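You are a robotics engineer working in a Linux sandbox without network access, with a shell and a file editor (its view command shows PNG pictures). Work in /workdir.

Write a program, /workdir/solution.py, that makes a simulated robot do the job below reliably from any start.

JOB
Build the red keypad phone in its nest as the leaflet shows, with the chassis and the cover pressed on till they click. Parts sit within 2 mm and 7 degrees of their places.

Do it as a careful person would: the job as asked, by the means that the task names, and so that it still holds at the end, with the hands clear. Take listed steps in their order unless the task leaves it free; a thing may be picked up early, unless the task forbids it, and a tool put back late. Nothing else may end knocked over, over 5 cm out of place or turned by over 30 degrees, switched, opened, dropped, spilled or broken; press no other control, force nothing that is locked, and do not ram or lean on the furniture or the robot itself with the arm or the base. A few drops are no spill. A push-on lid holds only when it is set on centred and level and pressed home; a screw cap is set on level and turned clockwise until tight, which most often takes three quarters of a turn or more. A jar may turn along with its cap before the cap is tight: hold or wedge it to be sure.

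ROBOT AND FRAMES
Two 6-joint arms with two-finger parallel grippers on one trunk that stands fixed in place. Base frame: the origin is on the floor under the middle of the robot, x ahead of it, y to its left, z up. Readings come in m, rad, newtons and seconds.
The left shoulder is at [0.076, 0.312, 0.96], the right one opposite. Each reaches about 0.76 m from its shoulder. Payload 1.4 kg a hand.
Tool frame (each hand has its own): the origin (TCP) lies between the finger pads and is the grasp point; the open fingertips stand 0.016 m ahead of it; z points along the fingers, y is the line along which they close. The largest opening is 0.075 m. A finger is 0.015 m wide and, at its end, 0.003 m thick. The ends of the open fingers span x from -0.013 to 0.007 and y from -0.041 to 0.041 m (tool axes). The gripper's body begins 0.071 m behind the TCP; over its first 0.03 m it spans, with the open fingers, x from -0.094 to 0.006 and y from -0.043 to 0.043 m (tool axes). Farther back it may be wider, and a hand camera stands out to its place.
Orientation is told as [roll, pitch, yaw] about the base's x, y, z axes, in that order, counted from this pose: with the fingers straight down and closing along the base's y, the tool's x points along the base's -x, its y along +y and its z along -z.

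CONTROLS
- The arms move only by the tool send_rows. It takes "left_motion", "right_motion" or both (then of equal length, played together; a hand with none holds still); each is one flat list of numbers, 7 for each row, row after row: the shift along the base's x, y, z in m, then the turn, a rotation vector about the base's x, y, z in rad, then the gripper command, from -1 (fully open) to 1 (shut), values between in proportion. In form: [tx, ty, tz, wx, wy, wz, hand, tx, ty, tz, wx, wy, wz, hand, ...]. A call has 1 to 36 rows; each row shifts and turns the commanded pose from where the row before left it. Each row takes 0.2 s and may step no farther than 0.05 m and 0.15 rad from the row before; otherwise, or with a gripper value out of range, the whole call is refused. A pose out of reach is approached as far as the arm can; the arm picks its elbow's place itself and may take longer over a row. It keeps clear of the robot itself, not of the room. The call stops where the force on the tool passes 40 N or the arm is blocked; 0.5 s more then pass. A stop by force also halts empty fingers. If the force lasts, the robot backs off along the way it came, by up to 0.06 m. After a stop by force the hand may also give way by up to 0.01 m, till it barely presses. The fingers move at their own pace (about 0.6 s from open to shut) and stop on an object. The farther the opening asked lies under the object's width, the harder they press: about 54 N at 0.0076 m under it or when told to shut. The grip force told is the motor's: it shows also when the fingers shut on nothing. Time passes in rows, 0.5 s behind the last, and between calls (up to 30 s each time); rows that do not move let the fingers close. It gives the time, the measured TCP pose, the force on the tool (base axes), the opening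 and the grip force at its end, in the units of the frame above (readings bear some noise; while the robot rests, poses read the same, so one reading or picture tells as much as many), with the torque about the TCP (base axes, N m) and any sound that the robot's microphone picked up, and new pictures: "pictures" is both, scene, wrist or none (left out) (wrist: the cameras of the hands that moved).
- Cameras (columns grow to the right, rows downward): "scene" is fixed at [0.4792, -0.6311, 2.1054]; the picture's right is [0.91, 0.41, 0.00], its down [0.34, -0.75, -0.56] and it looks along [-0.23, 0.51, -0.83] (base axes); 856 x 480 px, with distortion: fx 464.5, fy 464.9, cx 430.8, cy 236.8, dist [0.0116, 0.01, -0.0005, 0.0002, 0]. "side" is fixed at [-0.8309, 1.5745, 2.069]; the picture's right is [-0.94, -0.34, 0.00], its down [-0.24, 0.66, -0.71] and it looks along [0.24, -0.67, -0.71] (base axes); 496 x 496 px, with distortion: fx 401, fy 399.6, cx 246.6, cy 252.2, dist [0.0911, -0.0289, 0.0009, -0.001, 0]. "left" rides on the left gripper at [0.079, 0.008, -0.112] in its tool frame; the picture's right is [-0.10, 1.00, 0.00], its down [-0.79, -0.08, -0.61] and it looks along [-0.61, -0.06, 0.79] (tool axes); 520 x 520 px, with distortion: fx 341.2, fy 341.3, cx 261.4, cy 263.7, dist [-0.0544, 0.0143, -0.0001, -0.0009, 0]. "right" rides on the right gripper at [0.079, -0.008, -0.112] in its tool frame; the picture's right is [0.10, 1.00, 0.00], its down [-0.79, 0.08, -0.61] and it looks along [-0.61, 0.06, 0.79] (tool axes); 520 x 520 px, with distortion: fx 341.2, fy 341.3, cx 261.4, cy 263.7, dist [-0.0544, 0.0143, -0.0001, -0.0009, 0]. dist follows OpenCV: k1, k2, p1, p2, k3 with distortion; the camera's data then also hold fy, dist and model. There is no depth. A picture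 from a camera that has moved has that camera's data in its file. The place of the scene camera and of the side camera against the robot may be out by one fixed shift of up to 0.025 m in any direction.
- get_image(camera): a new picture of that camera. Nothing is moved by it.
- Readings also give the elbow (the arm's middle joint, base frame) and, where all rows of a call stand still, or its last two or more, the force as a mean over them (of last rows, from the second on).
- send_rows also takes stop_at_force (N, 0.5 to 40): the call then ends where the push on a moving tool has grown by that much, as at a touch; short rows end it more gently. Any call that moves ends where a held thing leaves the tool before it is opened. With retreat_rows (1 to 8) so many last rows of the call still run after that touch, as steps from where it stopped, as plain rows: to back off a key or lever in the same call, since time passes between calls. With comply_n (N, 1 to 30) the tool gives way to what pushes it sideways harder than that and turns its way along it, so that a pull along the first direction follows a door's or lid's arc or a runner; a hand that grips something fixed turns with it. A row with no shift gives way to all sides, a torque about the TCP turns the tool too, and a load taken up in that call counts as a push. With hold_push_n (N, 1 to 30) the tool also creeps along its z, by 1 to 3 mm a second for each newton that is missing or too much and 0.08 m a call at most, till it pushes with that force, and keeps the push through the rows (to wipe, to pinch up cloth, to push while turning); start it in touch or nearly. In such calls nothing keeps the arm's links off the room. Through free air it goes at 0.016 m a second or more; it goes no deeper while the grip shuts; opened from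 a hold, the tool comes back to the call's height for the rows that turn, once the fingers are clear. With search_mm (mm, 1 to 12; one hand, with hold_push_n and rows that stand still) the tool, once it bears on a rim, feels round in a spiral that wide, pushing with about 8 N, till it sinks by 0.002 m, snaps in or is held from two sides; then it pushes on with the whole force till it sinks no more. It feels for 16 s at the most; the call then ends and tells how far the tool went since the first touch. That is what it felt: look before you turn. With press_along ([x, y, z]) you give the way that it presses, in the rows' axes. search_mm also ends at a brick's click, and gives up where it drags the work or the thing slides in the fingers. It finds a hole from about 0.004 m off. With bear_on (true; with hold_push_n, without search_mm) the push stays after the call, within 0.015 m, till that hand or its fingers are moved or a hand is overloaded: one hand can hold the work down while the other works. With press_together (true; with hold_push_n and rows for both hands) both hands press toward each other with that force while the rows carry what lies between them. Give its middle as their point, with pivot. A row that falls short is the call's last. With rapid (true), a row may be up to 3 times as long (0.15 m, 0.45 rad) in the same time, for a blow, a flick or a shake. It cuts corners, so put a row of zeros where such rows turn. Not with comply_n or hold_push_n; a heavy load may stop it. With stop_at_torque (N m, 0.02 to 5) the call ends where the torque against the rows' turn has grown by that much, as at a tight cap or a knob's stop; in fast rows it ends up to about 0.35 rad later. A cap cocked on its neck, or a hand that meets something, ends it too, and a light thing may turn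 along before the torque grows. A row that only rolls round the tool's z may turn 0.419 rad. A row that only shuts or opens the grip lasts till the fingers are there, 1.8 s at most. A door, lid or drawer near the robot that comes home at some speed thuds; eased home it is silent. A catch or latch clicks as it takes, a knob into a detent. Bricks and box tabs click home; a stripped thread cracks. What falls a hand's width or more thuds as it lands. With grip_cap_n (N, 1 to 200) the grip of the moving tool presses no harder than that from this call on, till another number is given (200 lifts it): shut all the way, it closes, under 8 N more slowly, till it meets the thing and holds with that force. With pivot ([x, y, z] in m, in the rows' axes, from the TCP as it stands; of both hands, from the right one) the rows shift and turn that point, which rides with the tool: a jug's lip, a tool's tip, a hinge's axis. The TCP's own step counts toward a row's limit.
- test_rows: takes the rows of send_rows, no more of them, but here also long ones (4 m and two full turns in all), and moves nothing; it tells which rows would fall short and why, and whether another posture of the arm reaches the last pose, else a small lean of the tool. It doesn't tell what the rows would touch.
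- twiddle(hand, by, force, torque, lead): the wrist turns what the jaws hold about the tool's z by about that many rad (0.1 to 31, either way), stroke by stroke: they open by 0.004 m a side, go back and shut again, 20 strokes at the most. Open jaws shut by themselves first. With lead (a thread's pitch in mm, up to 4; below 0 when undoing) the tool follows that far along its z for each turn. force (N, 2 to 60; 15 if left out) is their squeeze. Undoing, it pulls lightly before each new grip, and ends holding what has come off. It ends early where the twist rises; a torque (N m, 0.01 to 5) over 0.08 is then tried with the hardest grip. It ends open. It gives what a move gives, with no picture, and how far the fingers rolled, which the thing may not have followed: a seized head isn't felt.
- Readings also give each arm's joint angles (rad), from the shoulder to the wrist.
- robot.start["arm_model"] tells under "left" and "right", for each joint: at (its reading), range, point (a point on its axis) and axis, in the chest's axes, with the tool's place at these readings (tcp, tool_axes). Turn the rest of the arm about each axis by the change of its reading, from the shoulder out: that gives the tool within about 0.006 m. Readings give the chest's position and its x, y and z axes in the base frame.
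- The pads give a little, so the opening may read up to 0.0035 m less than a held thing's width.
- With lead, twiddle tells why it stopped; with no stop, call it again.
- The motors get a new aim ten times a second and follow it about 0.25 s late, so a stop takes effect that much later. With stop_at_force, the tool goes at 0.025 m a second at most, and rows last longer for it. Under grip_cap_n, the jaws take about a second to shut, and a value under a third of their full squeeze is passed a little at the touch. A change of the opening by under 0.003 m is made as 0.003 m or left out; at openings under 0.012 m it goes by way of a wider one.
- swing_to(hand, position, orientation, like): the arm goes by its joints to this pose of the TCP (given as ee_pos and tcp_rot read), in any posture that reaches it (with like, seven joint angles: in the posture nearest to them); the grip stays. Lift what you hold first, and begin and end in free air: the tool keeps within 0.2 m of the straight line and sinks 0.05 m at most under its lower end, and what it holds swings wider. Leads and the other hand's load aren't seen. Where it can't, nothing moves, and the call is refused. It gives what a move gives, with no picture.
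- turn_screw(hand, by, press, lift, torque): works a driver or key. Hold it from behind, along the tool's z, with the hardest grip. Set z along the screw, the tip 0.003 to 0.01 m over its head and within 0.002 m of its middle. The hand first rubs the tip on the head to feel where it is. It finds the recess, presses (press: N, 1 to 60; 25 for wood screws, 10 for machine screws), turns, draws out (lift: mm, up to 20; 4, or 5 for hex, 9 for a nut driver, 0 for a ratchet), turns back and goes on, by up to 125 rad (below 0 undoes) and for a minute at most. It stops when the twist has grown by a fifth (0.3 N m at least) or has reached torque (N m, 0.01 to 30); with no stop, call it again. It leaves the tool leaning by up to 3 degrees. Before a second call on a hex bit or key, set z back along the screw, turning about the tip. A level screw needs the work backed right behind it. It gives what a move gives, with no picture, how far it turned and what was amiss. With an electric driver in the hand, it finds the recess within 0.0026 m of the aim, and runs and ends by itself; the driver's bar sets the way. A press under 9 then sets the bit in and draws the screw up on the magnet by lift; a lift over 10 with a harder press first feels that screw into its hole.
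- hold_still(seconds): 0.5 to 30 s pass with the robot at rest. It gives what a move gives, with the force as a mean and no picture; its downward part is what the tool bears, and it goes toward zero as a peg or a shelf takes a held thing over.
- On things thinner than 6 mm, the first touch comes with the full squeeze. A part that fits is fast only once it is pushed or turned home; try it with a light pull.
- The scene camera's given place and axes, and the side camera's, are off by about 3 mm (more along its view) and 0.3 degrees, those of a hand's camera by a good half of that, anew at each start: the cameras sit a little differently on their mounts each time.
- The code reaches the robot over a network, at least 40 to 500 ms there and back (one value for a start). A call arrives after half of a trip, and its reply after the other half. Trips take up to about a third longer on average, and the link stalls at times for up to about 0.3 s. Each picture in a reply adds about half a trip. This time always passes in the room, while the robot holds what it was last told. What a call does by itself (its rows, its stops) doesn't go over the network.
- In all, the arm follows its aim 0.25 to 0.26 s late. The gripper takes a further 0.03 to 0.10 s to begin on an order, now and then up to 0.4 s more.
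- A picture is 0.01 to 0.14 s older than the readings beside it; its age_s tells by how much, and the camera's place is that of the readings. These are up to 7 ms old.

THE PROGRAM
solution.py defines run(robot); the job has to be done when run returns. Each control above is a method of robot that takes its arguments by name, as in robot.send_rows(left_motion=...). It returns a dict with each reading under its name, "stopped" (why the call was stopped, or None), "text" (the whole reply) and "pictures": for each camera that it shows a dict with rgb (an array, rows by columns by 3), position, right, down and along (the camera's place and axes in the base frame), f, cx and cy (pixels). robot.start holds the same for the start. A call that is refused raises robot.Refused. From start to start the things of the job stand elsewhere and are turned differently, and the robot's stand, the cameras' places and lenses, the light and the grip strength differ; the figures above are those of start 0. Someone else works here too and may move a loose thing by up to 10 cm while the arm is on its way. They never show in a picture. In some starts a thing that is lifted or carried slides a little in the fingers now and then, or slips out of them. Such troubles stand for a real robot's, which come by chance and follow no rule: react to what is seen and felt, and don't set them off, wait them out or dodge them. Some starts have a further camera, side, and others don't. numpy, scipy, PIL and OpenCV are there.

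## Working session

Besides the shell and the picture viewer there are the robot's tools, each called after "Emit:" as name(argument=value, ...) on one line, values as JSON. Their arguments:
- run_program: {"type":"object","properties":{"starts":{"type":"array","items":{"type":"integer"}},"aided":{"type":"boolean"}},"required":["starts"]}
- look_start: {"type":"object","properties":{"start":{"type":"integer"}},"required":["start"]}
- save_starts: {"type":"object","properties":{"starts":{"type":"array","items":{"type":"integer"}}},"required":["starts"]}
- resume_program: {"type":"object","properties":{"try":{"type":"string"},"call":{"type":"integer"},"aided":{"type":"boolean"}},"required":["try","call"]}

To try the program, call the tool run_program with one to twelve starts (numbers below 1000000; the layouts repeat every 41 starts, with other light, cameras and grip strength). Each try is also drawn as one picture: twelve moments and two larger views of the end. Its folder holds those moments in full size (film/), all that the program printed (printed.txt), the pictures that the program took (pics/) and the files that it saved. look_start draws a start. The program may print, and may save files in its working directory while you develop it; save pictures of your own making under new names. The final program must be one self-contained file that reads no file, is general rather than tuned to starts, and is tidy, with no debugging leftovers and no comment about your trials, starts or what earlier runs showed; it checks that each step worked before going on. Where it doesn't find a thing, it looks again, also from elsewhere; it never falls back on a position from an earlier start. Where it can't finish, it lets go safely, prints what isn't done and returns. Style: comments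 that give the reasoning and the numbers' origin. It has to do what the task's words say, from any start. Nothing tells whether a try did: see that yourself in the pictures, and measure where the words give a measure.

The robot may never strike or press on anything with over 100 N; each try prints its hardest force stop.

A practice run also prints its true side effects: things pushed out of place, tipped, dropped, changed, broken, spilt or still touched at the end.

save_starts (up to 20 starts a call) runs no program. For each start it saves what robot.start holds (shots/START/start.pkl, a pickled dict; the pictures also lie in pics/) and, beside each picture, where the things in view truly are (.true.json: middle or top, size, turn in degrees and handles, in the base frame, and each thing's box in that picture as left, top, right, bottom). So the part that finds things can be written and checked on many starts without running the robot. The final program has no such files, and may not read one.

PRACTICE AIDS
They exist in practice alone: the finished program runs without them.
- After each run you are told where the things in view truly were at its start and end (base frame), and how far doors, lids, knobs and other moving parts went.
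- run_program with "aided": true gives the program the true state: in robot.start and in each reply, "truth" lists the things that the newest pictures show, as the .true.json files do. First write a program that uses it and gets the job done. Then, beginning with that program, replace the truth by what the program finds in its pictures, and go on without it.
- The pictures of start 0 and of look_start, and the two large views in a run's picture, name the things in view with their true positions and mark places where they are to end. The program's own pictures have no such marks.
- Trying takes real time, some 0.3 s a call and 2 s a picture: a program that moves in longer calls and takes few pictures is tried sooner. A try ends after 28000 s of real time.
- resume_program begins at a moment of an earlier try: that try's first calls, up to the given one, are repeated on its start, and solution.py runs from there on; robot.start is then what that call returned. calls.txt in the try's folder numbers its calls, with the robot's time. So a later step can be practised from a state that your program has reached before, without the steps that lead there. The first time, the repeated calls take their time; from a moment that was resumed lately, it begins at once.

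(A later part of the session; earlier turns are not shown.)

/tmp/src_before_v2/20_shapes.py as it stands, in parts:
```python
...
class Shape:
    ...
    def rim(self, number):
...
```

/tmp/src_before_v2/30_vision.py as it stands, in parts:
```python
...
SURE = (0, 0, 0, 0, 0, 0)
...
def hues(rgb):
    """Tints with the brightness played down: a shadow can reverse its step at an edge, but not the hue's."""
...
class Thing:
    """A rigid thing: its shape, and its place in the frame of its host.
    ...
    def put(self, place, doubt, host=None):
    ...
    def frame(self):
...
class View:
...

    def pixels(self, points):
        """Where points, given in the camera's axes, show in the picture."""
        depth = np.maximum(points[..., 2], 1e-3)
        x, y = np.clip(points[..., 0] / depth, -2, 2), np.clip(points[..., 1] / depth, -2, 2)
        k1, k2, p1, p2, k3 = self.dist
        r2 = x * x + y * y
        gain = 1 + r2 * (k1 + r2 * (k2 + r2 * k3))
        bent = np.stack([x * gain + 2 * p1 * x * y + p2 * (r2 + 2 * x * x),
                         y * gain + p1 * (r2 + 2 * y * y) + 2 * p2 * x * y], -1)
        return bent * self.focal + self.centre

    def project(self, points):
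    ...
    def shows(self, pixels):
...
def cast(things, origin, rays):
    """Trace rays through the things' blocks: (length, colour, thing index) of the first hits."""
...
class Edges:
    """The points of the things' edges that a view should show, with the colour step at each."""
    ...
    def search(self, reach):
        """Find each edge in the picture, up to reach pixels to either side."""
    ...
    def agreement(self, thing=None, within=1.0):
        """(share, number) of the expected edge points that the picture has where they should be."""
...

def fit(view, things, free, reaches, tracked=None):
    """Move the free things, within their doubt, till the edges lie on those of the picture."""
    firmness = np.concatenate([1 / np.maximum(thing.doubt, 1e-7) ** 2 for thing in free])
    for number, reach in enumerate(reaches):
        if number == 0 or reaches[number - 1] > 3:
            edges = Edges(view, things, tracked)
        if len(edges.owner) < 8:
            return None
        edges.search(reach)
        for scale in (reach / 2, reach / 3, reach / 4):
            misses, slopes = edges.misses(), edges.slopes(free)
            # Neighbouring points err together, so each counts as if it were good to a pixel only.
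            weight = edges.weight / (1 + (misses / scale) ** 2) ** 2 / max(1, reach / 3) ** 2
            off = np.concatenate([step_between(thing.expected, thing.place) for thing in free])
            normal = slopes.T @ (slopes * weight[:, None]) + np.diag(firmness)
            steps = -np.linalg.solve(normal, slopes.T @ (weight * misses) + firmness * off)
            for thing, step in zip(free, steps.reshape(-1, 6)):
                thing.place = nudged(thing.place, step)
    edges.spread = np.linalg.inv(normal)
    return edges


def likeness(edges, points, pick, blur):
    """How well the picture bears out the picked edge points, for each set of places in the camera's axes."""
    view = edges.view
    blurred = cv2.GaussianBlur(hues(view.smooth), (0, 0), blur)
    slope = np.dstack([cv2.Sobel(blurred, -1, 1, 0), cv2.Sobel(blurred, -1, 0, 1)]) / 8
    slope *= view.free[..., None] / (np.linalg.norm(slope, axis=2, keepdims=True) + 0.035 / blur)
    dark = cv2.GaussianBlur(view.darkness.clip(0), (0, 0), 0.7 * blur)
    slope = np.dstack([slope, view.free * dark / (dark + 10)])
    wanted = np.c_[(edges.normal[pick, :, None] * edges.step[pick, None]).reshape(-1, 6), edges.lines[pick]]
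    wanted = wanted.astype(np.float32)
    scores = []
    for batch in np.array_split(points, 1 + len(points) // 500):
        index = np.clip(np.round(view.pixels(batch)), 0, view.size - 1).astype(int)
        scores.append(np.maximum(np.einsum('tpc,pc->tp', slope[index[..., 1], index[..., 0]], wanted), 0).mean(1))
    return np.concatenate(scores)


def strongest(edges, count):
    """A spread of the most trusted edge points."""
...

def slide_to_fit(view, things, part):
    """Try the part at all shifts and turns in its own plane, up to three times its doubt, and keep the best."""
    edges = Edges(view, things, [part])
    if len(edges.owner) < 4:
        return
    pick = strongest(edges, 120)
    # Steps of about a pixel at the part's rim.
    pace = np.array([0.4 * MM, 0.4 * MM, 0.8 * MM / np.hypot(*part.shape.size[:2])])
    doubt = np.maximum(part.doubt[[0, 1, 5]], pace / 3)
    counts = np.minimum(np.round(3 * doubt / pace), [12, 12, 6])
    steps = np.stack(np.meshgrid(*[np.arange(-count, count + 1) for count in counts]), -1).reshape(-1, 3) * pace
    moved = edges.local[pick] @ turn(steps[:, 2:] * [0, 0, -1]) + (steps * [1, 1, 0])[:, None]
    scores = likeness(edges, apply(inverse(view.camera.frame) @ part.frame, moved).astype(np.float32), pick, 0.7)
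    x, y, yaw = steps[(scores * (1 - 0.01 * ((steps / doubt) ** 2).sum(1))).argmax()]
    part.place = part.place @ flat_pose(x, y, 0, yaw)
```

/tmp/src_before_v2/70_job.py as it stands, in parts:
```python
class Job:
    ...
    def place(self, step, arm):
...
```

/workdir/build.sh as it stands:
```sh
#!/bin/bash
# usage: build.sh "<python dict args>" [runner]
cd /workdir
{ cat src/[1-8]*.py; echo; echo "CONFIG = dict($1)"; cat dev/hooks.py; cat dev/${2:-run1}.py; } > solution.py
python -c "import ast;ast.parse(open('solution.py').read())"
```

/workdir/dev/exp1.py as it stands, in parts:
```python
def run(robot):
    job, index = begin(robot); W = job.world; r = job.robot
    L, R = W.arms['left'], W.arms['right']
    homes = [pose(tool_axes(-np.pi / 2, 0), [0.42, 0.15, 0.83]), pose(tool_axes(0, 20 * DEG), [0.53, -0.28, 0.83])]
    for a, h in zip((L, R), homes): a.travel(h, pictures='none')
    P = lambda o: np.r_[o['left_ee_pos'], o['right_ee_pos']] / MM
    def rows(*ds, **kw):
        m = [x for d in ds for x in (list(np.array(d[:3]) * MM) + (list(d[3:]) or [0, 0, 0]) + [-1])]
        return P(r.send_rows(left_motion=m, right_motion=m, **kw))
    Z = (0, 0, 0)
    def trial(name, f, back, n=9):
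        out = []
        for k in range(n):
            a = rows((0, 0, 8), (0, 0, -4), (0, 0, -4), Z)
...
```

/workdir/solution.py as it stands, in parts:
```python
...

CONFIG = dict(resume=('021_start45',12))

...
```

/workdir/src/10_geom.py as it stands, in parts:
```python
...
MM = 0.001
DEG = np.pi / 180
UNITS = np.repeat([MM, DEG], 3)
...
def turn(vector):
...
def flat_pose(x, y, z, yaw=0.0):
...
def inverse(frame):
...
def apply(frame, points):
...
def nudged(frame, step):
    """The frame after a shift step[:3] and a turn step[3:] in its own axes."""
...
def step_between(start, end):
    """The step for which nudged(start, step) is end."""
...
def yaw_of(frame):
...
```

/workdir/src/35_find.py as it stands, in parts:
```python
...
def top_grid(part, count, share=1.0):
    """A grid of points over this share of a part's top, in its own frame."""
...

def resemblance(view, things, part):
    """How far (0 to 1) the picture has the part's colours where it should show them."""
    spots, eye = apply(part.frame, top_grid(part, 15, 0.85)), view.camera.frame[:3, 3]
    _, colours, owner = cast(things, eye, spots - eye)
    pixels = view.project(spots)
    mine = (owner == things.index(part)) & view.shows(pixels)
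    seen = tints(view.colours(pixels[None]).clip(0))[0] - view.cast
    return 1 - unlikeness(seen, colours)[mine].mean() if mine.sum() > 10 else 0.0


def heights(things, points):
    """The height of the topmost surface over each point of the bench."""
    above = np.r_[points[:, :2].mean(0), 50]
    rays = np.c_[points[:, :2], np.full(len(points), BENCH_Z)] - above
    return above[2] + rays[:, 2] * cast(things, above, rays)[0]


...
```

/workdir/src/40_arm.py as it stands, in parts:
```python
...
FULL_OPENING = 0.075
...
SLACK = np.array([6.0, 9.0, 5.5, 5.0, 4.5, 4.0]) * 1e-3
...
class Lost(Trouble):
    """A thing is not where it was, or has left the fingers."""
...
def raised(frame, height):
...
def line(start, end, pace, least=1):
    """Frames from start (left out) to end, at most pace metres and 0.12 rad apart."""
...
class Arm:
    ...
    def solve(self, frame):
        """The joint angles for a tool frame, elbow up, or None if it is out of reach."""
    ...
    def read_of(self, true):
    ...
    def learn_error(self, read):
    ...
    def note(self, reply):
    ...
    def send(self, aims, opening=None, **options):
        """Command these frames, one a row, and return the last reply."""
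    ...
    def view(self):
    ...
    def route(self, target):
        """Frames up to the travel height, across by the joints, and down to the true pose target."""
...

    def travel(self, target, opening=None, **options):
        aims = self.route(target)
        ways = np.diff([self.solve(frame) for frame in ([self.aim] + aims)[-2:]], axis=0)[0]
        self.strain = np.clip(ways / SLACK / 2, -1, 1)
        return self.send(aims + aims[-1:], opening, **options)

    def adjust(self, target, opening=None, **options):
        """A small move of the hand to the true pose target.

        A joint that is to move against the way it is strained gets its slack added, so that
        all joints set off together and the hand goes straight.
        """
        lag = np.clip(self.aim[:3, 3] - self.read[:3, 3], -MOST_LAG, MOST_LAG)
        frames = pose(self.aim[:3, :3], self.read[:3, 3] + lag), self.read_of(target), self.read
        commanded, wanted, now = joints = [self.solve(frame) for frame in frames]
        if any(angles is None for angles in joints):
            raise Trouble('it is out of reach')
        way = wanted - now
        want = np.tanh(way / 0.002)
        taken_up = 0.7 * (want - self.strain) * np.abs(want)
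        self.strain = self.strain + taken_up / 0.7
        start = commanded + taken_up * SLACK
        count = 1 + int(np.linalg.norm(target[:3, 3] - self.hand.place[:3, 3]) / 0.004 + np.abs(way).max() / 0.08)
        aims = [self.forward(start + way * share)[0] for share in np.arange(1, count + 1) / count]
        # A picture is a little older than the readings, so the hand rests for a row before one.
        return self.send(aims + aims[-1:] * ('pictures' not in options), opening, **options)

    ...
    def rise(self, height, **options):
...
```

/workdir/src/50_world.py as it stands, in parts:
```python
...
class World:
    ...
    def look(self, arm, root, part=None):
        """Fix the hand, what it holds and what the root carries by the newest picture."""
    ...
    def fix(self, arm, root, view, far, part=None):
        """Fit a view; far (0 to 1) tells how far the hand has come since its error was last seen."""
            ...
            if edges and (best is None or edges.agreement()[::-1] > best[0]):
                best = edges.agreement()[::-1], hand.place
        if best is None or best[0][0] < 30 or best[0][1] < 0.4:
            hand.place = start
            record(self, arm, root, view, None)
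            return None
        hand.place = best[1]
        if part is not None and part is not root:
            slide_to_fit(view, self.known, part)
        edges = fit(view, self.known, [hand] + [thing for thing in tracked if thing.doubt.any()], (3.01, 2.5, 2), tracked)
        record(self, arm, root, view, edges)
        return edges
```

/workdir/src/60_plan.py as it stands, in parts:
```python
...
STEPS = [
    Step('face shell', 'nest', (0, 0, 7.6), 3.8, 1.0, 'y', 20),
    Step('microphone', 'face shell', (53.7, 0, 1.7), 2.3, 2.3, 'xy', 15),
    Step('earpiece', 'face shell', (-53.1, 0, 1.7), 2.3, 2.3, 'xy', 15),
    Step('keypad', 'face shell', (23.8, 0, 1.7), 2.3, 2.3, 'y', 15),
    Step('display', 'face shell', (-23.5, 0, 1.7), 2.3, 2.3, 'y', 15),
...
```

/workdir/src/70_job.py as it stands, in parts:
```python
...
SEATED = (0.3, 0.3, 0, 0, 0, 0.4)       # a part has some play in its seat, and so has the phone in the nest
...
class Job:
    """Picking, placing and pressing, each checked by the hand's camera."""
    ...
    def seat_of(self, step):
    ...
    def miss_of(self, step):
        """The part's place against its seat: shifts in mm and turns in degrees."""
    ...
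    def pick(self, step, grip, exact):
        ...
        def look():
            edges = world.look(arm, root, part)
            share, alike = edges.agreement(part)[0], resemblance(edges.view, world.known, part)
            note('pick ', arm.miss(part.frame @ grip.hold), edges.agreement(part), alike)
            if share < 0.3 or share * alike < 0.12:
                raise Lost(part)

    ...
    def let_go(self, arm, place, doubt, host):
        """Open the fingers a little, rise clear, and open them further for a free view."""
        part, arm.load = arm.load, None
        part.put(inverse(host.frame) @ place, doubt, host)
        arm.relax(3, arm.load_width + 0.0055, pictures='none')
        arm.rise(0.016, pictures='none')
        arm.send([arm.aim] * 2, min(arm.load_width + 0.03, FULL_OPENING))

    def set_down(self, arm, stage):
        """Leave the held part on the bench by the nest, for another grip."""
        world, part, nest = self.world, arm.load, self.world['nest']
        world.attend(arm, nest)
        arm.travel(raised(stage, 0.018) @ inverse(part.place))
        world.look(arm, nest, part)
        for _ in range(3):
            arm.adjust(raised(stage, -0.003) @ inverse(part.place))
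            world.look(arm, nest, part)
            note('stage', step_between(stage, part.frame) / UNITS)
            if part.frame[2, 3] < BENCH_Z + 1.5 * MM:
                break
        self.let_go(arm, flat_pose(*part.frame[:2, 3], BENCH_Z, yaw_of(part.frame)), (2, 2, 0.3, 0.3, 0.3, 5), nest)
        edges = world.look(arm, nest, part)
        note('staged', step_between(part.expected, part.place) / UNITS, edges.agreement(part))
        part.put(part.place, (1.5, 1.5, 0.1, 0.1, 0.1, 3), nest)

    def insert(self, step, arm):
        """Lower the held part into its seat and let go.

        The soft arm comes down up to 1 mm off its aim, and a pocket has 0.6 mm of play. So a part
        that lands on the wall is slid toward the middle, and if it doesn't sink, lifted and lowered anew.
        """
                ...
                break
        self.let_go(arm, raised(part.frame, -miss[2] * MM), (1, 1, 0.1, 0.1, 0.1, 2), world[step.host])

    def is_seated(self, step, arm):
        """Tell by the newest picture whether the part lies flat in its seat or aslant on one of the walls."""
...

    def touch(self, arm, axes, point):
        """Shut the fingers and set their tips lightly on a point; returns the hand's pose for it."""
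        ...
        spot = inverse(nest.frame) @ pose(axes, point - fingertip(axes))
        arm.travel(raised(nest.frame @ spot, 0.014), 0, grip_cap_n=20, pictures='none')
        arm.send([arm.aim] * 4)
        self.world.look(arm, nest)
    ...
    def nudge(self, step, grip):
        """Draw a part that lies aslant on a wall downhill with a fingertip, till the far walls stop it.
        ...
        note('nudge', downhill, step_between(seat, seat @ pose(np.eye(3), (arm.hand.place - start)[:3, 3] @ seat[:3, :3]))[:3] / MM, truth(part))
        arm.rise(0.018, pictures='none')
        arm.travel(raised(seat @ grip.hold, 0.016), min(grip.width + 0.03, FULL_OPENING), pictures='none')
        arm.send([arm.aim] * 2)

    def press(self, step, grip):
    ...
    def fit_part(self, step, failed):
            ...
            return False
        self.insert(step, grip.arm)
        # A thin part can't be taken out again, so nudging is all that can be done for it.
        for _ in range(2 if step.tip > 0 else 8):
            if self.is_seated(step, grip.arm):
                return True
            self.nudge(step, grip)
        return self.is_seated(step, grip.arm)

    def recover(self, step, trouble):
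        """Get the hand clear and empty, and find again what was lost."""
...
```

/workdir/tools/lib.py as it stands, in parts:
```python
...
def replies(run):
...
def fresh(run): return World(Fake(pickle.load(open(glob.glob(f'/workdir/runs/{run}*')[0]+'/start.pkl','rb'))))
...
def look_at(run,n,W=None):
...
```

```bash
cd /workdir; cat >> tools/lib.py <<'E'
def truth(part): return ''
E
cat > tools/t1.py <<'E'
import lib; from lib import *
np.set_printoptions(precision=1,floatmode='fixed')
lib.note=lambda *a: print(*[f'{x:.2f}' if isinstance(x,float) else x for x in a])
def test(run,n,k):
    W,arm,v,L=look_at(run,n); job=Job.__new__(Job); job.world=W; arm.view=lambda: v; step=STEPS[k]
    for s in STEPS[:k]:
        p=W[s.part]; z=s.seat[2]*MM-(0.7*MM if s.part=='chassis' else 0); p.put(flat_pose(*p.place[:2,3],z,yaw_of(p.place)),SEATED,p.host)
    print(step.part.ljust(15),end=' '); t=time.time()
    try: print('   ->',job.is_seated(step,arm),f'{time.time()-t:.1f}s') if 0 else (job.is_seated(step,arm) or print('    NOT SEATED'))
    except Lost: print('    LOST')
for k,n in enumerate([15,25,34,42,54,62,72,85,94,116,131,148,170,181,196]): test('021_start45',n,k)
test('025',191,12); test('023',175,12)
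print('absent'); 
for k,n in ((1,15),(2,25),(3,34),(4,42),(8,85),(9,94),(10,116),(11,131),(12,148),(13,170)):
    W,arm,v,L=look_at('021_start45',n); job=Job.__new__(Job); job.world=W; arm.view=lambda: v; step=STEPS[k]
    W[step.part].put(flat_pose(*np.array(step.seat)*MM),SEATED,W[step.host]); print(step.part.ljust(15),end=' ')
    try: print('   ->',job.is_seated(step,arm))
    except Lost: pass
E
cd tools; OMP_NUM_THREADS=1 python t1.py
```

```text
face shell      rest  [ 0.1 -0.2 -0.0 -0.3 -0.1 -0.4] lift [0.2 0.3] [9.7 8.6 8.4 8.4 8.4] 0.29788822 
microphone      rest  [ 0.2  0.5  0.0  0.9  1.8 -0.8] lift [0.3 0.2] [7.9 5.1 6.6 7.1 5.5] 0.35654908 
earpiece        rest  [ 0.0  0.8  1.1  4.9 -4.6  1.9] lift [0.8 1.6] [7.6 6.8 5.3 8.0 6.8] 0.36528426 
    NOT SEATED
keypad          rest  [ 0.1 -0.1 -0.0 -0.3  0.0  0.0] lift [0.0 0.2] [10.7 10.0  9.9  9.8  9.9] 0.6299404 
display         rest  [ 0.5 -0.1  0.0  0.1 -0.7  0.1] lift [0.5 0.1] [10.4  9.5  9.3  9.1  8.9] 0.44822675 
main board      rest  [-0.5 -0.3  0.1  0.0 -0.2 -0.2] lift [0.4 0.0] [10.4  9.0  8.6  9.2  9.0] 0.6141188 
chassis         rest  [ 0.1  0.2  0.1 -0.0 -0.7 -0.4] lift [1.4 0.0] [6.7 4.6 5.3 5.2 5.5] 0.65295404 
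vibration motor rest  [ 0.7  0.1 -0.0  0.2  1.1  1.2] lift [0.2 0.0] [10.1  9.3  6.1  7.7  8.4] 0.33587515 
torch lamp      rest  [ 0.3  0.5  0.1 -0.0  0.6  0.1] lift [0.1 0.0] [9.8 9.0 8.0 6.0 7.0] 0.7300062 
camera          rest  [ 0.3 -0.5  1.3  0.3 -9.6 -2.0] lift [2.2 0.1] [6.6 6.7 6.1 4.6 5.9] 0.7518451 
    NOT SEATED
aerial          rest  [-1.3 -0.0  1.6  0.2 22.4  0.4] lift [2.6 0.1] [ 9.6  5.7 10.0  8.7  8.6] 0.35267353 
    NOT SEATED
loudspeaker     rest  [ 0.4 -0.5  0.0 -0.1  1.5 -0.0] lift [0.4 0.1] [9.4 8.2 6.6 8.4 7.7] 0.53937924 
test card       rest  [-0.6  2.4  0.1  1.4  0.5  0.9] lift [0.1 0.6] [10.8  9.4  9.7  9.6  9.5] 0.8554183 
    NOT SEATED
small battery   rest  [ 0.5 -0.7 -0.0 -0.1  0.0  0.1] lift [0.0 0.0] [8.5 7.4 6.5 6.8 7.2] 0.5928173 
battery cover   rest  [ 0.2  0.5  0.2 -0.3 -0.2  0.0] lift [0.4 0.3] [8.7 6.4 7.1 6.9 7.7] 0.7265558 
test card       rest  [-0.4  0.3  0.0  1.2  1.5  0.9] lift [0.4 0.5] [10.2  9.8  9.4  9.7  9.5] 0.82782847 
test card       rest  [ -2.5   1.1   0.7   0.7 -13.1   0.5] lift [3.4 0.3] [2.1 9.2 7.5 8.1 8.3] 0.64231044 
    NOT SEATED
absent
microphone      rest  [ -2.0  -0.7  -0.1   1.1 -11.4   0.2] lift [1.8 0.2] [3.5 0.3 0.5 1.0 1.2] 0.016981602 
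earpiece        rest  [ 2.9 -1.0 -0.1  1.2 12.3 -0.5] lift [2.1 0.4] [4.5 2.3 3.5 4.1 3.4] 0.001082778 
keypad          rest  [ 0.3  0.0  0.0 -0.1  0.2  0.5] lift [0.2 0.1] [3.4 2.5 2.6 2.4 3.3] 0.0004554987 
display         rest  [ 1.5  0.6  0.1  0.0 -0.3  0.1] lift [0.2 0.0] [2.8 2.4 1.8 1.8 1.9] 0.0977903 
torch lamp      rest  [0.0 0.0 0.0 0.0 0.0 0.0] lift [0.0 0.0] [0 0 0 0 0] 0.00 
camera          rest  [ 0.4 -2.2  1.2  1.4 -8.4 -1.7] lift [1.9 0.3] [6.5 6.9 5.8 5.5 5.4] 0.25253135 
   -> False
aerial          rest  [ -1.8  -1.1  -0.1   0.4 -12.4   0.5] lift [1.5 0.2] [7.7 1.5 3.5 7.0 7.4] 0.028826892 
loudspeaker     rest  [ 1.7 -1.0 -0.2  1.0 -2.9  0.1] lift [0.7 0.4] [3.9 3.4 2.5 1.6 1.5] 0.31017834 
test card       rest  [-2.3  1.1  1.0  3.5 -2.4 -0.9] lift [0.6 1.5] [3.7 3.5 2.5 3.8 2.6] 0.043975472 
small battery   rest  [-0.5 -2.0  1.3  0.2 -4.7 -2.1] lift [3.1 0.1] [4.2 4.4 3.8 3.4 3.7] 0.13078028 
```

```bash
cd /workdir; python - <<'E'
p='src/30_vision.py'; s=open(p).read()
old=s[s.index("def fit(view"):s.index("def likeness(")]
new='''def fit_views(views, things, free, reaches, tracked=None, blur=1.0):
    """Move the free things, within their doubt, till the edges lie on those of the pictures.

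    Neighbouring points err together, so each counts as if it were good to blur pixels only.
    """
    firmness = np.concatenate([1 / np.maximum(thing.doubt, 1e-7) ** 2 for thing in free])
    for number, reach in enumerate(reaches):
        if number == 0 or reaches[number - 1] > 3:
            found = [edges for edges in (Edges(view, things, tracked) for view in views) if len(edges.owner) >= 8]
        if not found:
            break
        for edges in found:
            edges.search(reach)
        for scale in (reach / 2, reach / 3, reach / 4):
            misses, slopes, weight = (np.concatenate(column) for column in zip(
                *[(edges.misses(), edges.slopes(free), edges.weight) for edges in found]))
            weight = weight / (1 + (misses / scale) ** 2) ** 2 / (blur * max(1, reach / 3)) ** 2
            off = np.concatenate([step_between(thing.expected, thing.place) for thing in free])
            normal = slopes.T @ (slopes * weight[:, None]) + np.diag(firmness)
            steps = -np.linalg.solve(normal, slopes.T @ (weight * misses) + firmness * off)
            for thing, step in zip(free, steps.reshape(-1, 6)):
                thing.place = nudged(thing.place, step)
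    return found


def fit(view, things, free, reaches, tracked=None):
    """The same for one picture: its edges, or None if it should show too few."""
    found = fit_views([view], things, free, reaches, tracked)
    return found[0] if found else None


'''
s=s.replace(old,new)
s=s.replace('''    def pixels(self, points):''','''    def pin(self, thing):
        """Keep this view where it is against a thing, whatever the hand does next."""
        self.camera = Thing('eye', None, inverse(thing.frame) @ self.camera.frame, SURE, thing)
        return self

    def pixels(self, points):''')
open(p,'w').write(s)
p='src/35_find.py'; s=open(p).read()
old=s[s.index("def resemblance("):s.index("def heights(")]
new='''def resemblance(view, things, part):
    """How far (0 to 1) the picture has the part's colours rather than those of what is behind it."""
    spots, eye = apply(part.frame, top_grid(part, 15, 0.85)), view.camera.frame[:3, 3]
    _, colours, owner = cast(things, eye, spots - eye)
    behind = hues(cast([thing for thing in things if thing is not part], eye, spots - eye)[1])
    pixels = view.project(spots)
    seen = hues(view.colours(pixels[None]).clip(0))[0] - view.cast * [1, 1, 0.4]
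    # 0 at the colour behind, 1 at the part's; a spot counts by how much these two differ.
    step = hues(colours) - behind
    weight = (step ** 2).sum(1) + 1e-9
    share = np.clip(((seen - behind) * step).sum(1) / weight, 0, 1)
    weight = np.minimum(weight, 0.1) * (owner == things.index(part)) * view.shows(pixels)
    return (share * weight).sum() / (weight.sum() + 0.05)


'''
s=s.replace(old,new); open(p,'w').write(s)
E
cat > tools/t2.py <<'E'
import lib; from lib import *
import itertools
np.set_printoptions(precision=1,floatmode='fixed')
def views(run,ns,upto):
    W=fresh(run); out=[]
    for n in ns:
        W,arm,v,L=look_at(run,n,W)
        for s in STEPS[:upto]:
            p=W[s.part]; z=s.seat[2]*MM-(0.7*MM if s.part=='chassis' else 0); xy=p.place[:2,3] if s.part in('face shell','chassis') else np.array(s.seat[:2])*MM
            p.put(flat_pose(*xy,z,yaw_of(p.place)),SEATED,p.host)
        arm.learn_error(v.read); e=W.fix(arm,W['nest'],v,.1)
        out.append(v.pin(W[STEPS[upto-1].host]))
    return W,out
for run,ns,ks in (('026',range(55,62),(1,2,3,4)),('022',range(182,196),range(7,14))):
    W,V=views(run,ns,max(ks)+1)
    for k in ks:
        step=STEPS[k]; part=W[step.part]; seat=flat_pose(*np.array(step.seat)*MM); R=[]; A=[]
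        def slope(v): d=apply(inverse(part.host.frame@seat),v.camera.frame[:3,3]); return d[:2]/d[2]
        part.put(seat,SURE,part.host); ok=[v for v in V if v.shows(v.project(apply(part.frame,top_grid(part,4)))).mean()>.9]
        pairs=[(a,b) for a,b in itertools.combinations(ok,2) if .6<np.linalg.norm(slope(a)-slope(b))<1.0][:12]
        for a,b in pairs:
            part.put(seat,(1.2,1.2,1.2,*(2*MM/part.shape.size[1::-1]/DEG),3),part.host)
            E=fit_views([a,b],W.known,[part],(5,4,3.01,2),[part],0.5)
            m=step_between(seat,part.place)/UNITS; R.append(np.r_[m,np.sin(m[[4,3]]*DEG)*part.shape.size[:2]/MM,np.mean([e.agreement()[0] for e in E])*10]); A.append(resemblance(a,W.known,part))
        if R: print(step.part.ljust(16),len(R),np.mean(R,0),'sd',np.std(R,0),f'alike {min(A):.2f}')
E
cd tools; OMP_NUM_THREADS=1 python t2.py; OMP_NUM_THREADS=1 python t1.py | awk '/rest/{printf "%s %s; ", $1,$NF} /absent/{print ""}'
```

```text
microphone       7 [ 0.6  0.2 -0.1  1.4 -5.8 -1.7 -0.9  0.3  8.0] sd [0.2 0.2 0.4 0.9 4.1 2.7 0.6 0.2 0.5] alike 0.71
earpiece         8 [-0.3  0.3  0.0  0.6  1.8  0.0  0.3  0.2  8.2] sd [0.2 0.1 0.1 0.9 1.9 0.4 0.3 0.3 0.7] alike 0.53
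keypad           6 [-0.2 -0.0  0.0  0.1  0.1  0.2  0.1  0.1  9.7] sd [0.0 0.1 0.1 0.2 0.1 0.1 0.1 0.2 0.1] alike 0.62
display          8 [ 0.3 -0.1 -0.0  0.4 -0.4  0.1 -0.3  0.3  9.6] sd [0.1 0.1 0.1 0.5 0.4 0.1 0.3 0.3 0.2] alike 0.59
vibration motor  12 [0.2 0.3 0.4 1.5 0.4 0.7 0.1 0.4 7.8] sd [0.6 0.4 1.0 4.3 4.1 1.2 0.6 1.2 0.7] alike 0.48
torch lamp       12 [ 0.1 -0.1  0.4 -0.3  0.2 -0.6  0.0 -0.0  9.6] sd [0.1 0.2 0.2 1.3 0.5 0.3 0.1 0.2 0.4] alike 0.63
camera           12 [ 0.1  0.2  0.4 -0.4 -1.2  0.4 -0.3 -0.1  7.1] sd [0.3 0.4 0.6 4.1 2.9 1.4 0.7 0.9 0.7] alike 0.71
aerial           12 [-0.2  0.0  0.0 -0.0  0.6  0.2  0.1 -0.0  9.6] sd [0.3 0.1 0.2 0.3 2.6 0.2 0.3 0.2 0.5] alike 0.59
loudspeaker      12 [ 0.4 -0.3  0.1  0.4  0.3  0.1  0.1  0.2  9.6] sd [0.2 0.1 0.2 0.3 1.1 0.2 0.3 0.1 0.3] alike 0.61
test card        12 [-1.3  1.8  1.2  3.5  5.4  1.9  1.4  1.5  9.6] sd [0.1 0.1 0.2 1.4 1.2 0.4 0.3 0.6 0.2] alike 0.63
small battery    12 [ 0.2 -0.3  0.6 -0.2 -0.9  0.1 -0.6 -0.1  8.1] sd [0.2 0.2 0.3 0.4 1.4 0.1 0.9 0.3 0.5] alike 0.66
face 0.99; microphone 0.79; earpiece 0.49; keypad 0.57; display 0.46; main 0.74; chassis 0.94; vibration 0.67; torch 0.77; camera 0.94; aerial 0.90; loudspeaker 0.90; test 0.92; small 0.93; battery 0.86; test 0.94; test 0.88; 
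microphone 0.47; earpiece 0.31; keypad 0.00; display 0.08; torch 0.00; camera 0.03; aerial 0.03; loudspeaker 0.11; test 0.05; small 0.05; 
```

```bash
cd /workdir; python - <<'E'
p='src/70_job.py'; s=open(p).read()
old=s[s.index("    def is_seated("):s.index("    def touch(")]
new='''    def side_views(self, step, grip):
        """Two views of a seat from 50 mm to either side: one alone can't tell a raised part from a shifted one."""
        world, arm, part, views = self.world, grip.arm, self.world[step.part], []
        for side in (-1, 1):
            aside = self.seat_of(step) @ flat_pose(0, 0, 0.018, grip.yaw * DEG) @ flat_pose(0.01, side * 0.05, 0, -grip.yaw * DEG)
            arm.travel(aside @ grip.hold, straight=True)
            views.append(world.look(arm, world['nest'], part).view.pin(part.host))
        return views

    def is_seated(self, step, views):
        """Tell whether the part lies flat in its seat, or aslant on one of the walls."""
        world, part, seat = self.world, self.world[step.part], flat_pose(*np.array(step.seat) * MM)
        size, wall = part.shape.size[:2], step.wall * MM
        ways = [seat] + [nudged(seat, np.r_[1.3 * MM * np.array(side), wall / 2, np.arcsin(wall / size[::-1] * [side[1], -side[0]]), 0])
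                         for side in ((1, 0), (-1, 0), (0, 1), (0, -1))]
        trials = []
        for number, way in enumerate(ways):
            part.put(way, (1, 1, 0.4, *(0.8 * MM / size[::-1] / DEG), 3), part.host)
            slide_to_fit(views, world.known, part)
            found = fit_views(views, world.known, [part], (3.01, 2.5, 2), [part], 0.6)
            # Most parts do lie flat, so a slant has to fit clearly better.
            trials.append((np.mean([edges.agreement(part, 0.6)[0] for edges in found] or 0) + 0.06 * (number == 0), part.place))
        share, place = max(trials, key=lambda trial: trial[0])
        part.put(place, (1.5, 1.5, 0.7, 3, 3, 4), part.host)
        miss, alike = self.miss_of(step), max(resemblance(view, world.known, part) for view in views)
        # How high its highest corner is, less the 0.3 degrees that a fit's tilt may be out.
        lift = miss[2] + np.maximum(np.abs(miss[[4, 3]]) - 0.3, 0) * DEG @ size / 2 / MM
        note('rest ', miss, 'lift', lift, np.array([trial[0] for trial in trials]) * 10, alike, truth(part))
        if share < 0.3 or alike < 0.25:
            raise Lost(part)
        if lift > 0.55 * step.wall or np.abs(miss[:2]).max() > 1.6 or abs(miss[5]) > 6:
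            return False
        part.put(seat @ flat_pose(*miss[:2] * MM, 0, miss[5] * DEG), SEATED, part.host)
        return True

'''
s=s.replace(old,new)
s=s.replace('''        """Open the fingers a little, rise clear, and open them further for a free view."""''','''        """Open the fingers a little and rise clear of the part."""''')
s=s.replace('''        arm.rise(0.016, pictures='none')
        arm.send([arm.aim] * 2, min(arm.load_width + 0.03, FULL_OPENING))
''','''        arm.rise(0.018, pictures='none')
''')
s=s.replace('''(2, 2, 0.3, 0.3, 0.3, 5), nest)
''','''(2, 2, 0.3, 0.3, 0.3, 5), nest)
        arm.send([arm.aim] * 2, min(arm.opening + 0.02, FULL_OPENING))
''')
s=s.replace('''        arm.travel(raised(seat @ grip.hold, 0.016), min(grip.width + 0.03, FULL_OPENING), pictures='none')
        arm.send([arm.aim] * 2)
''','')
s=s.replace("if self.is_seated(step, grip.arm):","if self.is_seated(step, self.side_views(step, grip)):").replace("return self.is_seated(step, grip.arm)","return self.is_seated(step, self.side_views(step, grip))")
s=s.replace("if share < 0.3 or share * alike < 0.12:","if share < 0.3 or alike < 0.25:")
s=s.replace("arm.travel(raised(nest.frame @ spot, 0.014), 0, grip_cap_n=20, pictures='none')\n        arm.send([arm.aim] * 4)","arm.travel(raised(nest.frame @ spot, 0.014), straight=True, pictures='none')\n        arm.send([arm.aim] * 6, 0, grip_cap_n=20)")
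open(p,'w').write(s)
p='src/30_vision.py'; s=open(p).read()
old=s[s.index("def slide_to_fit("):]
new='''def slide_to_fit(views, things, part):
    """Try the part at all shifts and turns in its own plane, up to three times its doubt, and keep the best."""
    # Steps of about a pixel at the part's rim.
    pace = np.array([0.4 * MM, 0.4 * MM, 0.8 * MM / np.hypot(*part.shape.size[:2])])
    doubt = np.maximum(part.doubt[[0, 1, 5]], pace / 3)
    counts = np.minimum(np.round(3 * doubt / pace), [12, 12, 6])
    steps = np.stack(np.meshgrid(*[np.arange(-count, count + 1) for count in counts]), -1).reshape(-1, 3) * pace
    scores = np.full(len(steps), 1e-9)
    for view in views:
        edges = Edges(view, things, [part])
        if len(edges.owner) >= 4:
            pick = strongest(edges, 120)
            moved = edges.local[pick] @ turn(steps[:, 2:] * [0, 0, -1]) + (steps * [1, 1, 0])[:, None]
            scores += likeness(edges, apply(inverse(view.camera.frame) @ part.frame, moved).astype(np.float32), pick, 0.7)
    x, y, yaw = steps[(scores * (1 - 0.01 * ((steps / doubt) ** 2).sum(1))).argmax()]
    part.place = part.place @ flat_pose(x, y, 0, yaw)
'''
s=s.replace(old,new); open(p,'w').write(s)
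p='src/50_world.py'; s=open(p).read()
s=s.replace("slide_to_fit(view, self.known, part)","slide_to_fit([view], self.known, part)"); open(p,'w').write(s)
p='src/40_arm.py'; s=open(p).read()
old=s[s.index("    def travel("):s.index("    def adjust(")]
new='''    def travel(self, target, opening=None, straight=False, **options):
        """Go to the true pose target: by way of the travel height, or straight."""
        aims = line(self.aim, self.read_of(target), 0.025) if straight else self.route(target)
        before, after = (self.solve(frame) for frame in ([self.aim] + aims)[-2:])
        self.strain = np.zeros(6) if before is None or after is None else np.clip((after - before) / SLACK / 2, -1, 1)
        return self.send(aims + aims[-1:], opening, **options)

'''
s=s.replace(old,new); open(p,'w').write(s)
E
python - <<'E'
s=open('/workdir/tools/t2.py').read()
a=s.index("        for a,b in pairs:")
s=s[:a]+'''        job=Job.__new__(Job); job.world=W; log=[]; lib.note=lambda *a: log.append(a); V2=[]
        for a,b in pairs: V2.append(job.is_seated(step,[a,b]))
        print(step.part.ljust(16),sum(V2),'/',len(V2),'lift',np.array([l[3] for l in log]))
'''
open('/workdir/tools/t3.py','w').write(s)
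E
cd tools; time OMP_NUM_THREADS=1 python t3.py
```

```text
microphone       6 / 7 lift [-0.3 -0.4  0.6  0.4  1.5  0.3 -0.2]
earpiece         8 / 8 lift [ 0.5  0.0  0.1  0.8  0.0  0.3 -0.0 -0.0]
keypad           6 / 6 lift [ 0.1  0.1 -0.1  0.1 -0.2  0.1]
display          8 / 8 lift [ 0.2 -0.0  0.2  0.3  0.1  0.2  0.0  0.0]
vibration motor  10 / 12 lift [ 0.0  0.2 -0.0  0.4  3.1  0.6  0.9  0.3  2.3  0.5  0.3  0.1]
torch lamp       12 / 12 lift [0.0 0.4 0.3 0.1 0.5 0.3 0.4 0.5 0.7 0.5 0.1 0.4]
camera           9 / 12 lift [1.6 1.9 0.2 0.0 1.4 0.1 0.1 0.1 1.9 0.4 0.0 2.1]
aerial           12 / 12 lift [ 0.3 -0.0  0.3  0.2  0.2  0.1 -0.0  0.2 -0.0  0.1  0.4  0.2]
loudspeaker      12 / 12 lift [ 0.1 -0.1  0.2  0.3  0.4  0.1  0.4  0.4  0.0  0.0  0.1 -0.1]
test card        0 / 12 lift [2.3 2.0 2.5 1.7 1.1 1.7 2.2 0.6 2.3 2.3 2.6 1.1]
small battery    12 / 12 lift [0.8 0.2 0.2 0.1 0.2 0.4 0.7 0.5 0.3 0.4 0.2 0.1]
real	3m7.944s
user	2m59.192s
sys	0m8.642s
```

```bash
cd /workdir; python - <<'E'
p='src/70_job.py'; s=open(p).read()
s=s.replace("def is_seated(self, step, views):","def is_seated(self, step, views, sank):")
s=s.replace("""            # Most parts do lie flat, so a slant has to fit clearly better.
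            trials.append((np.mean([edges.agreement(part, 0.6)[0] for edges in found] or 0) + 0.06 * (number == 0), part.place))
""","""            # A part that was seen to sink in most likely lies flat, so a slant has to fit clearly better.
            favour = (0.15 if sank else 0.03) * (number == 0)
            trials.append((np.mean([edges.agreement(part, 0.6)[0] for edges in found] or 0) + favour, part.place))
""")
s=s.replace('''(1, 1, 0.1, 0.1, 0.1, 2), world[step.host])
''','''(1, 1, 0.1, 0.1, 0.1, 2), world[step.host])
        return miss[2] < step.wall / 2 + 0.2
''')
s=s.replace('''"""Lower the held part into its seat and let go.''','''"""Lower the held part into its seat and let go; True if it was seen to sink in.''')
old=s[s.index("        self.insert(step, grip.arm)"):s.index("    def recover(")]
new='''        sank = self.insert(step, grip.arm)
        # A thin part can't be taken out again, so nudging is all that can be done for it.
        for nudges_left in reversed(range(3 if step.tip > 0 else 9)):
            if self.is_seated(step, self.side_views(step, grip), sank):
                return True
            if nudges_left:
                self.nudge(step, grip)
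        return False

'''
s=s.replace(old,new); open(p,'w').write(s)
E
./build.sh "resume=('021_start45',12)"
cat > tools/lg.sh <<'E'
#!/bin/bash
# lg.sh RUN [from-step [to-step]]: compact log
f=$(ls -d /workdir/runs/$1*|head -1)/log.txt
sed -n "/=== step ${2:-0} /,/=== step ${3:-99} /p" $f | sed -E 's/ +/ /g; s/\[ /[/g; s/^\[([0-9]+)\|([0-9]+)\|[0-9]+\]/\1|\2/; s/-0\.0\b/0/g; s/([ [(])0\.0\b/\10/g; s/([ [(-])0\./\1./g' | cut -c1-${W:-170}
E
```

```text
(no output)
```

Emit:
resume_program(try="021_start45", call=337, aided=true)

```text
start 45: the program ran to its end; ended at 780 s after 48 calls; force stops 0; side effects: none; picture: runs/027_start45/film.png
truly, at the start (base frame, m): face shell middle [0.263, 0.246, 0.755], turned -92.0 degrees; earpiece middle [0.494, 0.28, 0.752], turned -92.0 degrees; display middle [0.428, 0.283, 0.752], turned -92.0 degrees; keypad middle [0.425, 0.199, 0.752], turned -92.0 degrees; microphone middle [0.491, 0.196, 0.752], turned -92.0 degrees; main board middle [0.349, 0.243, 0.751], turned -92.0 degrees; camera middle [0.441, -0.149, 0.753], turned -88.0 degrees; torch lamp middle [0.443, -0.193, 0.753], turned -88.0 degrees; loudspeaker middle [0.378, -0.276, 0.753], turned -88.0 degrees; vibration motor middle [0.445, -0.237, 0.753], turned -88.0 degrees; small battery middle [0.373, -0.162, 0.753], turned -88.0 degrees; aerial middle [0.376, -0.224, 0.753], turned -88.0 degrees; test card middle [0.446, -0.281, 0.75], turned -88.0 degrees; chassis middle [0.239, 0.016, 0.746], turned 28.0 degrees; battery cover middle [0.516, 0.047, 0.744], turned -91.0 degrees; blue parts mat middle [0.324, -0.22, 0.745], turned -88.0 degrees
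truly, at the end (base frame, m): face shell middle [0.384, 0.01, 0.753], turned -90.0 degrees; display middle [0.384, 0.034, 0.752], turned -90.0 degrees; keypad middle [0.384, -0.014, 0.752], turned -90.0 degrees; main board middle [0.385, 0.01, 0.756], turned -91.0 degrees; loudspeaker middle [0.384, 0.043, 0.762], turned -91.0 degrees; small battery middle [0.372, -0.159, 0.753], turned -87.0 degrees; test card middle [0.447, -0.283, 0.75], turned 128.0 degrees; chassis middle [0.384, 0.01, 0.758], turned -91.0 degrees; battery cover middle [0.516, 0.047, 0.744], turned -91.0 degrees; blue parts mat middle [0.371, 0.242, 0.745], turned -92.0 degrees; cotton bud pot middle [0.759, 0.36, 0.787], turned -80.0 degrees; blue parts mat middle [0.323, -0.217, 0.745], turned -87.0 degrees; marker pen middle [0.709, 0.45, 0.749], turned -20.0 degrees; stop sleeve middle [0.339, 0.454, 0.752], turned -90.0 degrees; clamp bar middle [0.449, 0.544, 0.745], turned -90.0 degrees; stop sleeve middle [0.339, 0.506, 0.752], turned -90.0 degrees
Traceback (most recent call last):
  File "solution.py", line 1562, in assemble
    if self.fit_part(step, failed):
       ~~~~~~~~~~~~~^^^^^^^^^^^^^^
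  File "solution.py", line 1532, in fit_part
    self.pick(step, grip, exact=stage is None)
    ~~~~~~~~~^^^^^^^^^^^^^^^^^^^^^^^^^^^^^^^^^
  File "solution.py", line 1345, in pick
    look()
    ~~~~^^
  File "solution.py", line 1331, in look
    raise Lost(part)
<run_path>.Lost: the test card is not where it was

During handling of the above exception, another exception occurred:

Traceback (most recent call last):
  File "solution.py", line 1639, in run
    job.assemble(STEPS[i])
    ~~~~~~~~~~~~^^^^^^^^^^
  File "solution.py", line 1567, in assemble
    self.recover(step, trouble)
    ~~~~~~~~~~~~^^^^^^^^^^^^^^^
  File "solution.py", line 1556, in recover
    world.refind(arm, trouble.thing)
    ~~~~~~~~~~~~^^^^^^^^^^^^^^^^^^^^
  File "solution.py", line 1072, in refind
    self.lookout(arm, number)
    ~~~~~~~~~~~~^^^^^^^^^^^^^
  File "solution.py", line 967, in lookout
    arm.travel(pose(tool_axes(0, lean * DEG), [x, y * np.sign(arm.pivots[0, 1]), z]), FULL_OPENING)
    ~~~~~~~~~~^^^^^^^^^^^^^^^^^^^^^^^^^^^^^^^^^^^^^^^^^^^^^^^^^^^^^^^^^^^^^^^^^^^^^^^^^^^^^^^^^^^^^
  File "solution.py", line 869, in travel
    aims = line(self.aim, self.read_of(target), 0.025) if straight else self.route(target)
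                                                                        ~~~~~~~~~~^^^^^^^^
  File "solution.py", line 857, in route
    raise Trouble('out of reach')
<run_path>.Trouble: out of reach
```

```bash
cd /workdir; tools/lg.sh 027 12
```

```text
337|148 === step 12 test card
338|148 grip right 90 0 direct
339|149 pick [-1.7 6.4 31.2] (.97 142) .98
340|150 pick [2.5 -3.2 1.2] (.96 147) 1.00
346|151 pick [-1.5 -.8 1.3] (.96 149) 1.00
351|152 pick [-.6 -.8 -.7] (.95 148) 1.00
353|153 weak look right mat (.47 71)
353|153 held [-6.8 -.9 -1.0 0 0 -.9] (.14 13) opening -15.20 38.80
361|154 pick [3.6 -.3 1.0] (.47 72) .19
361|154 TROUBLE the test card is not where it was T[447 -283 3 y128 t90]
363|156 weak look test card None
364|158 weak look test card None
365|160 weak look test card None
366|162 weak look test card None
367|164 weak look test card None
368|166 weak look test card None
369|168 weak look test card None
371|170 weak look test card None
373|172 weak look test card None
375|174 weak look test card None
377|176 weak look test card None
379|178 weak look test card None
381|180 weak look test card None
383|182 weak look test card None
384|183 weak look right mat None
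384|184 weak look test card None
```

```bash
cd /workdir; python tools/looks.py 027 151 152 153 154 -c 90 -s 2 -r -n 4; cp view/p.png view/q.png;  python tools/looks.py 021_start45 151 152 -c 90 -s 2 -r -n 4; python - <<'E'
import cv2,numpy as np
a=cv2.imread('/workdir/view/q.png'); b=cv2.imread('/workdir/view/p.png'); cv2.imwrite('/workdir/view/p.png',np.vstack([a,np.hstack([b,b*0])]))
E
cat > /tmp/q.py <<'E'
import sys; sys.path.insert(0,'/workdir/tools')
from lib import *
for run,a,b in (('027',350,354),('021_start45',343,345)):
  for n,name,kw,o in replies(run):
    if a<=n<=b: print(n,name,{k:v for k,v in kw.items() if 'motion' not in k},np.round(np.array(kw.get('right_motion',[0]*7)).reshape(-1,7)[:,:3].sum(0)*1000,1),np.array(o['right_ee_pos'])*1000,o['right_opening'],o['right_grip_force'],o['right_force'])
E
python /tmp/q.py
```

```text
350 send_rows {'pictures': 'none'} [-2.4 -0.6 -1.6] [ 447.  -279.1  763.8] 0.0263 0.1 [1.6, -0.3, -0.1]Traceback (most recent call last):
  File "/tmp/q.py", line 5, in <module>
    if a<=n<=b: print(n,name,{k:v for k,v in kw.items() if 'motion' not in k},np.round(np.array(kw.get('right_motion',[0]*7)).reshape(-1,7)[:,:3].sum(0)*1000,1),np.array(o['right_ee_pos'])*1000,o['right_opening'],o['right_grip_force'],o['right_force'])
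                                                                                                                                                                          ~^^^^^^^^^^^^^^^^
KeyError: 'right_ee_pos'
```

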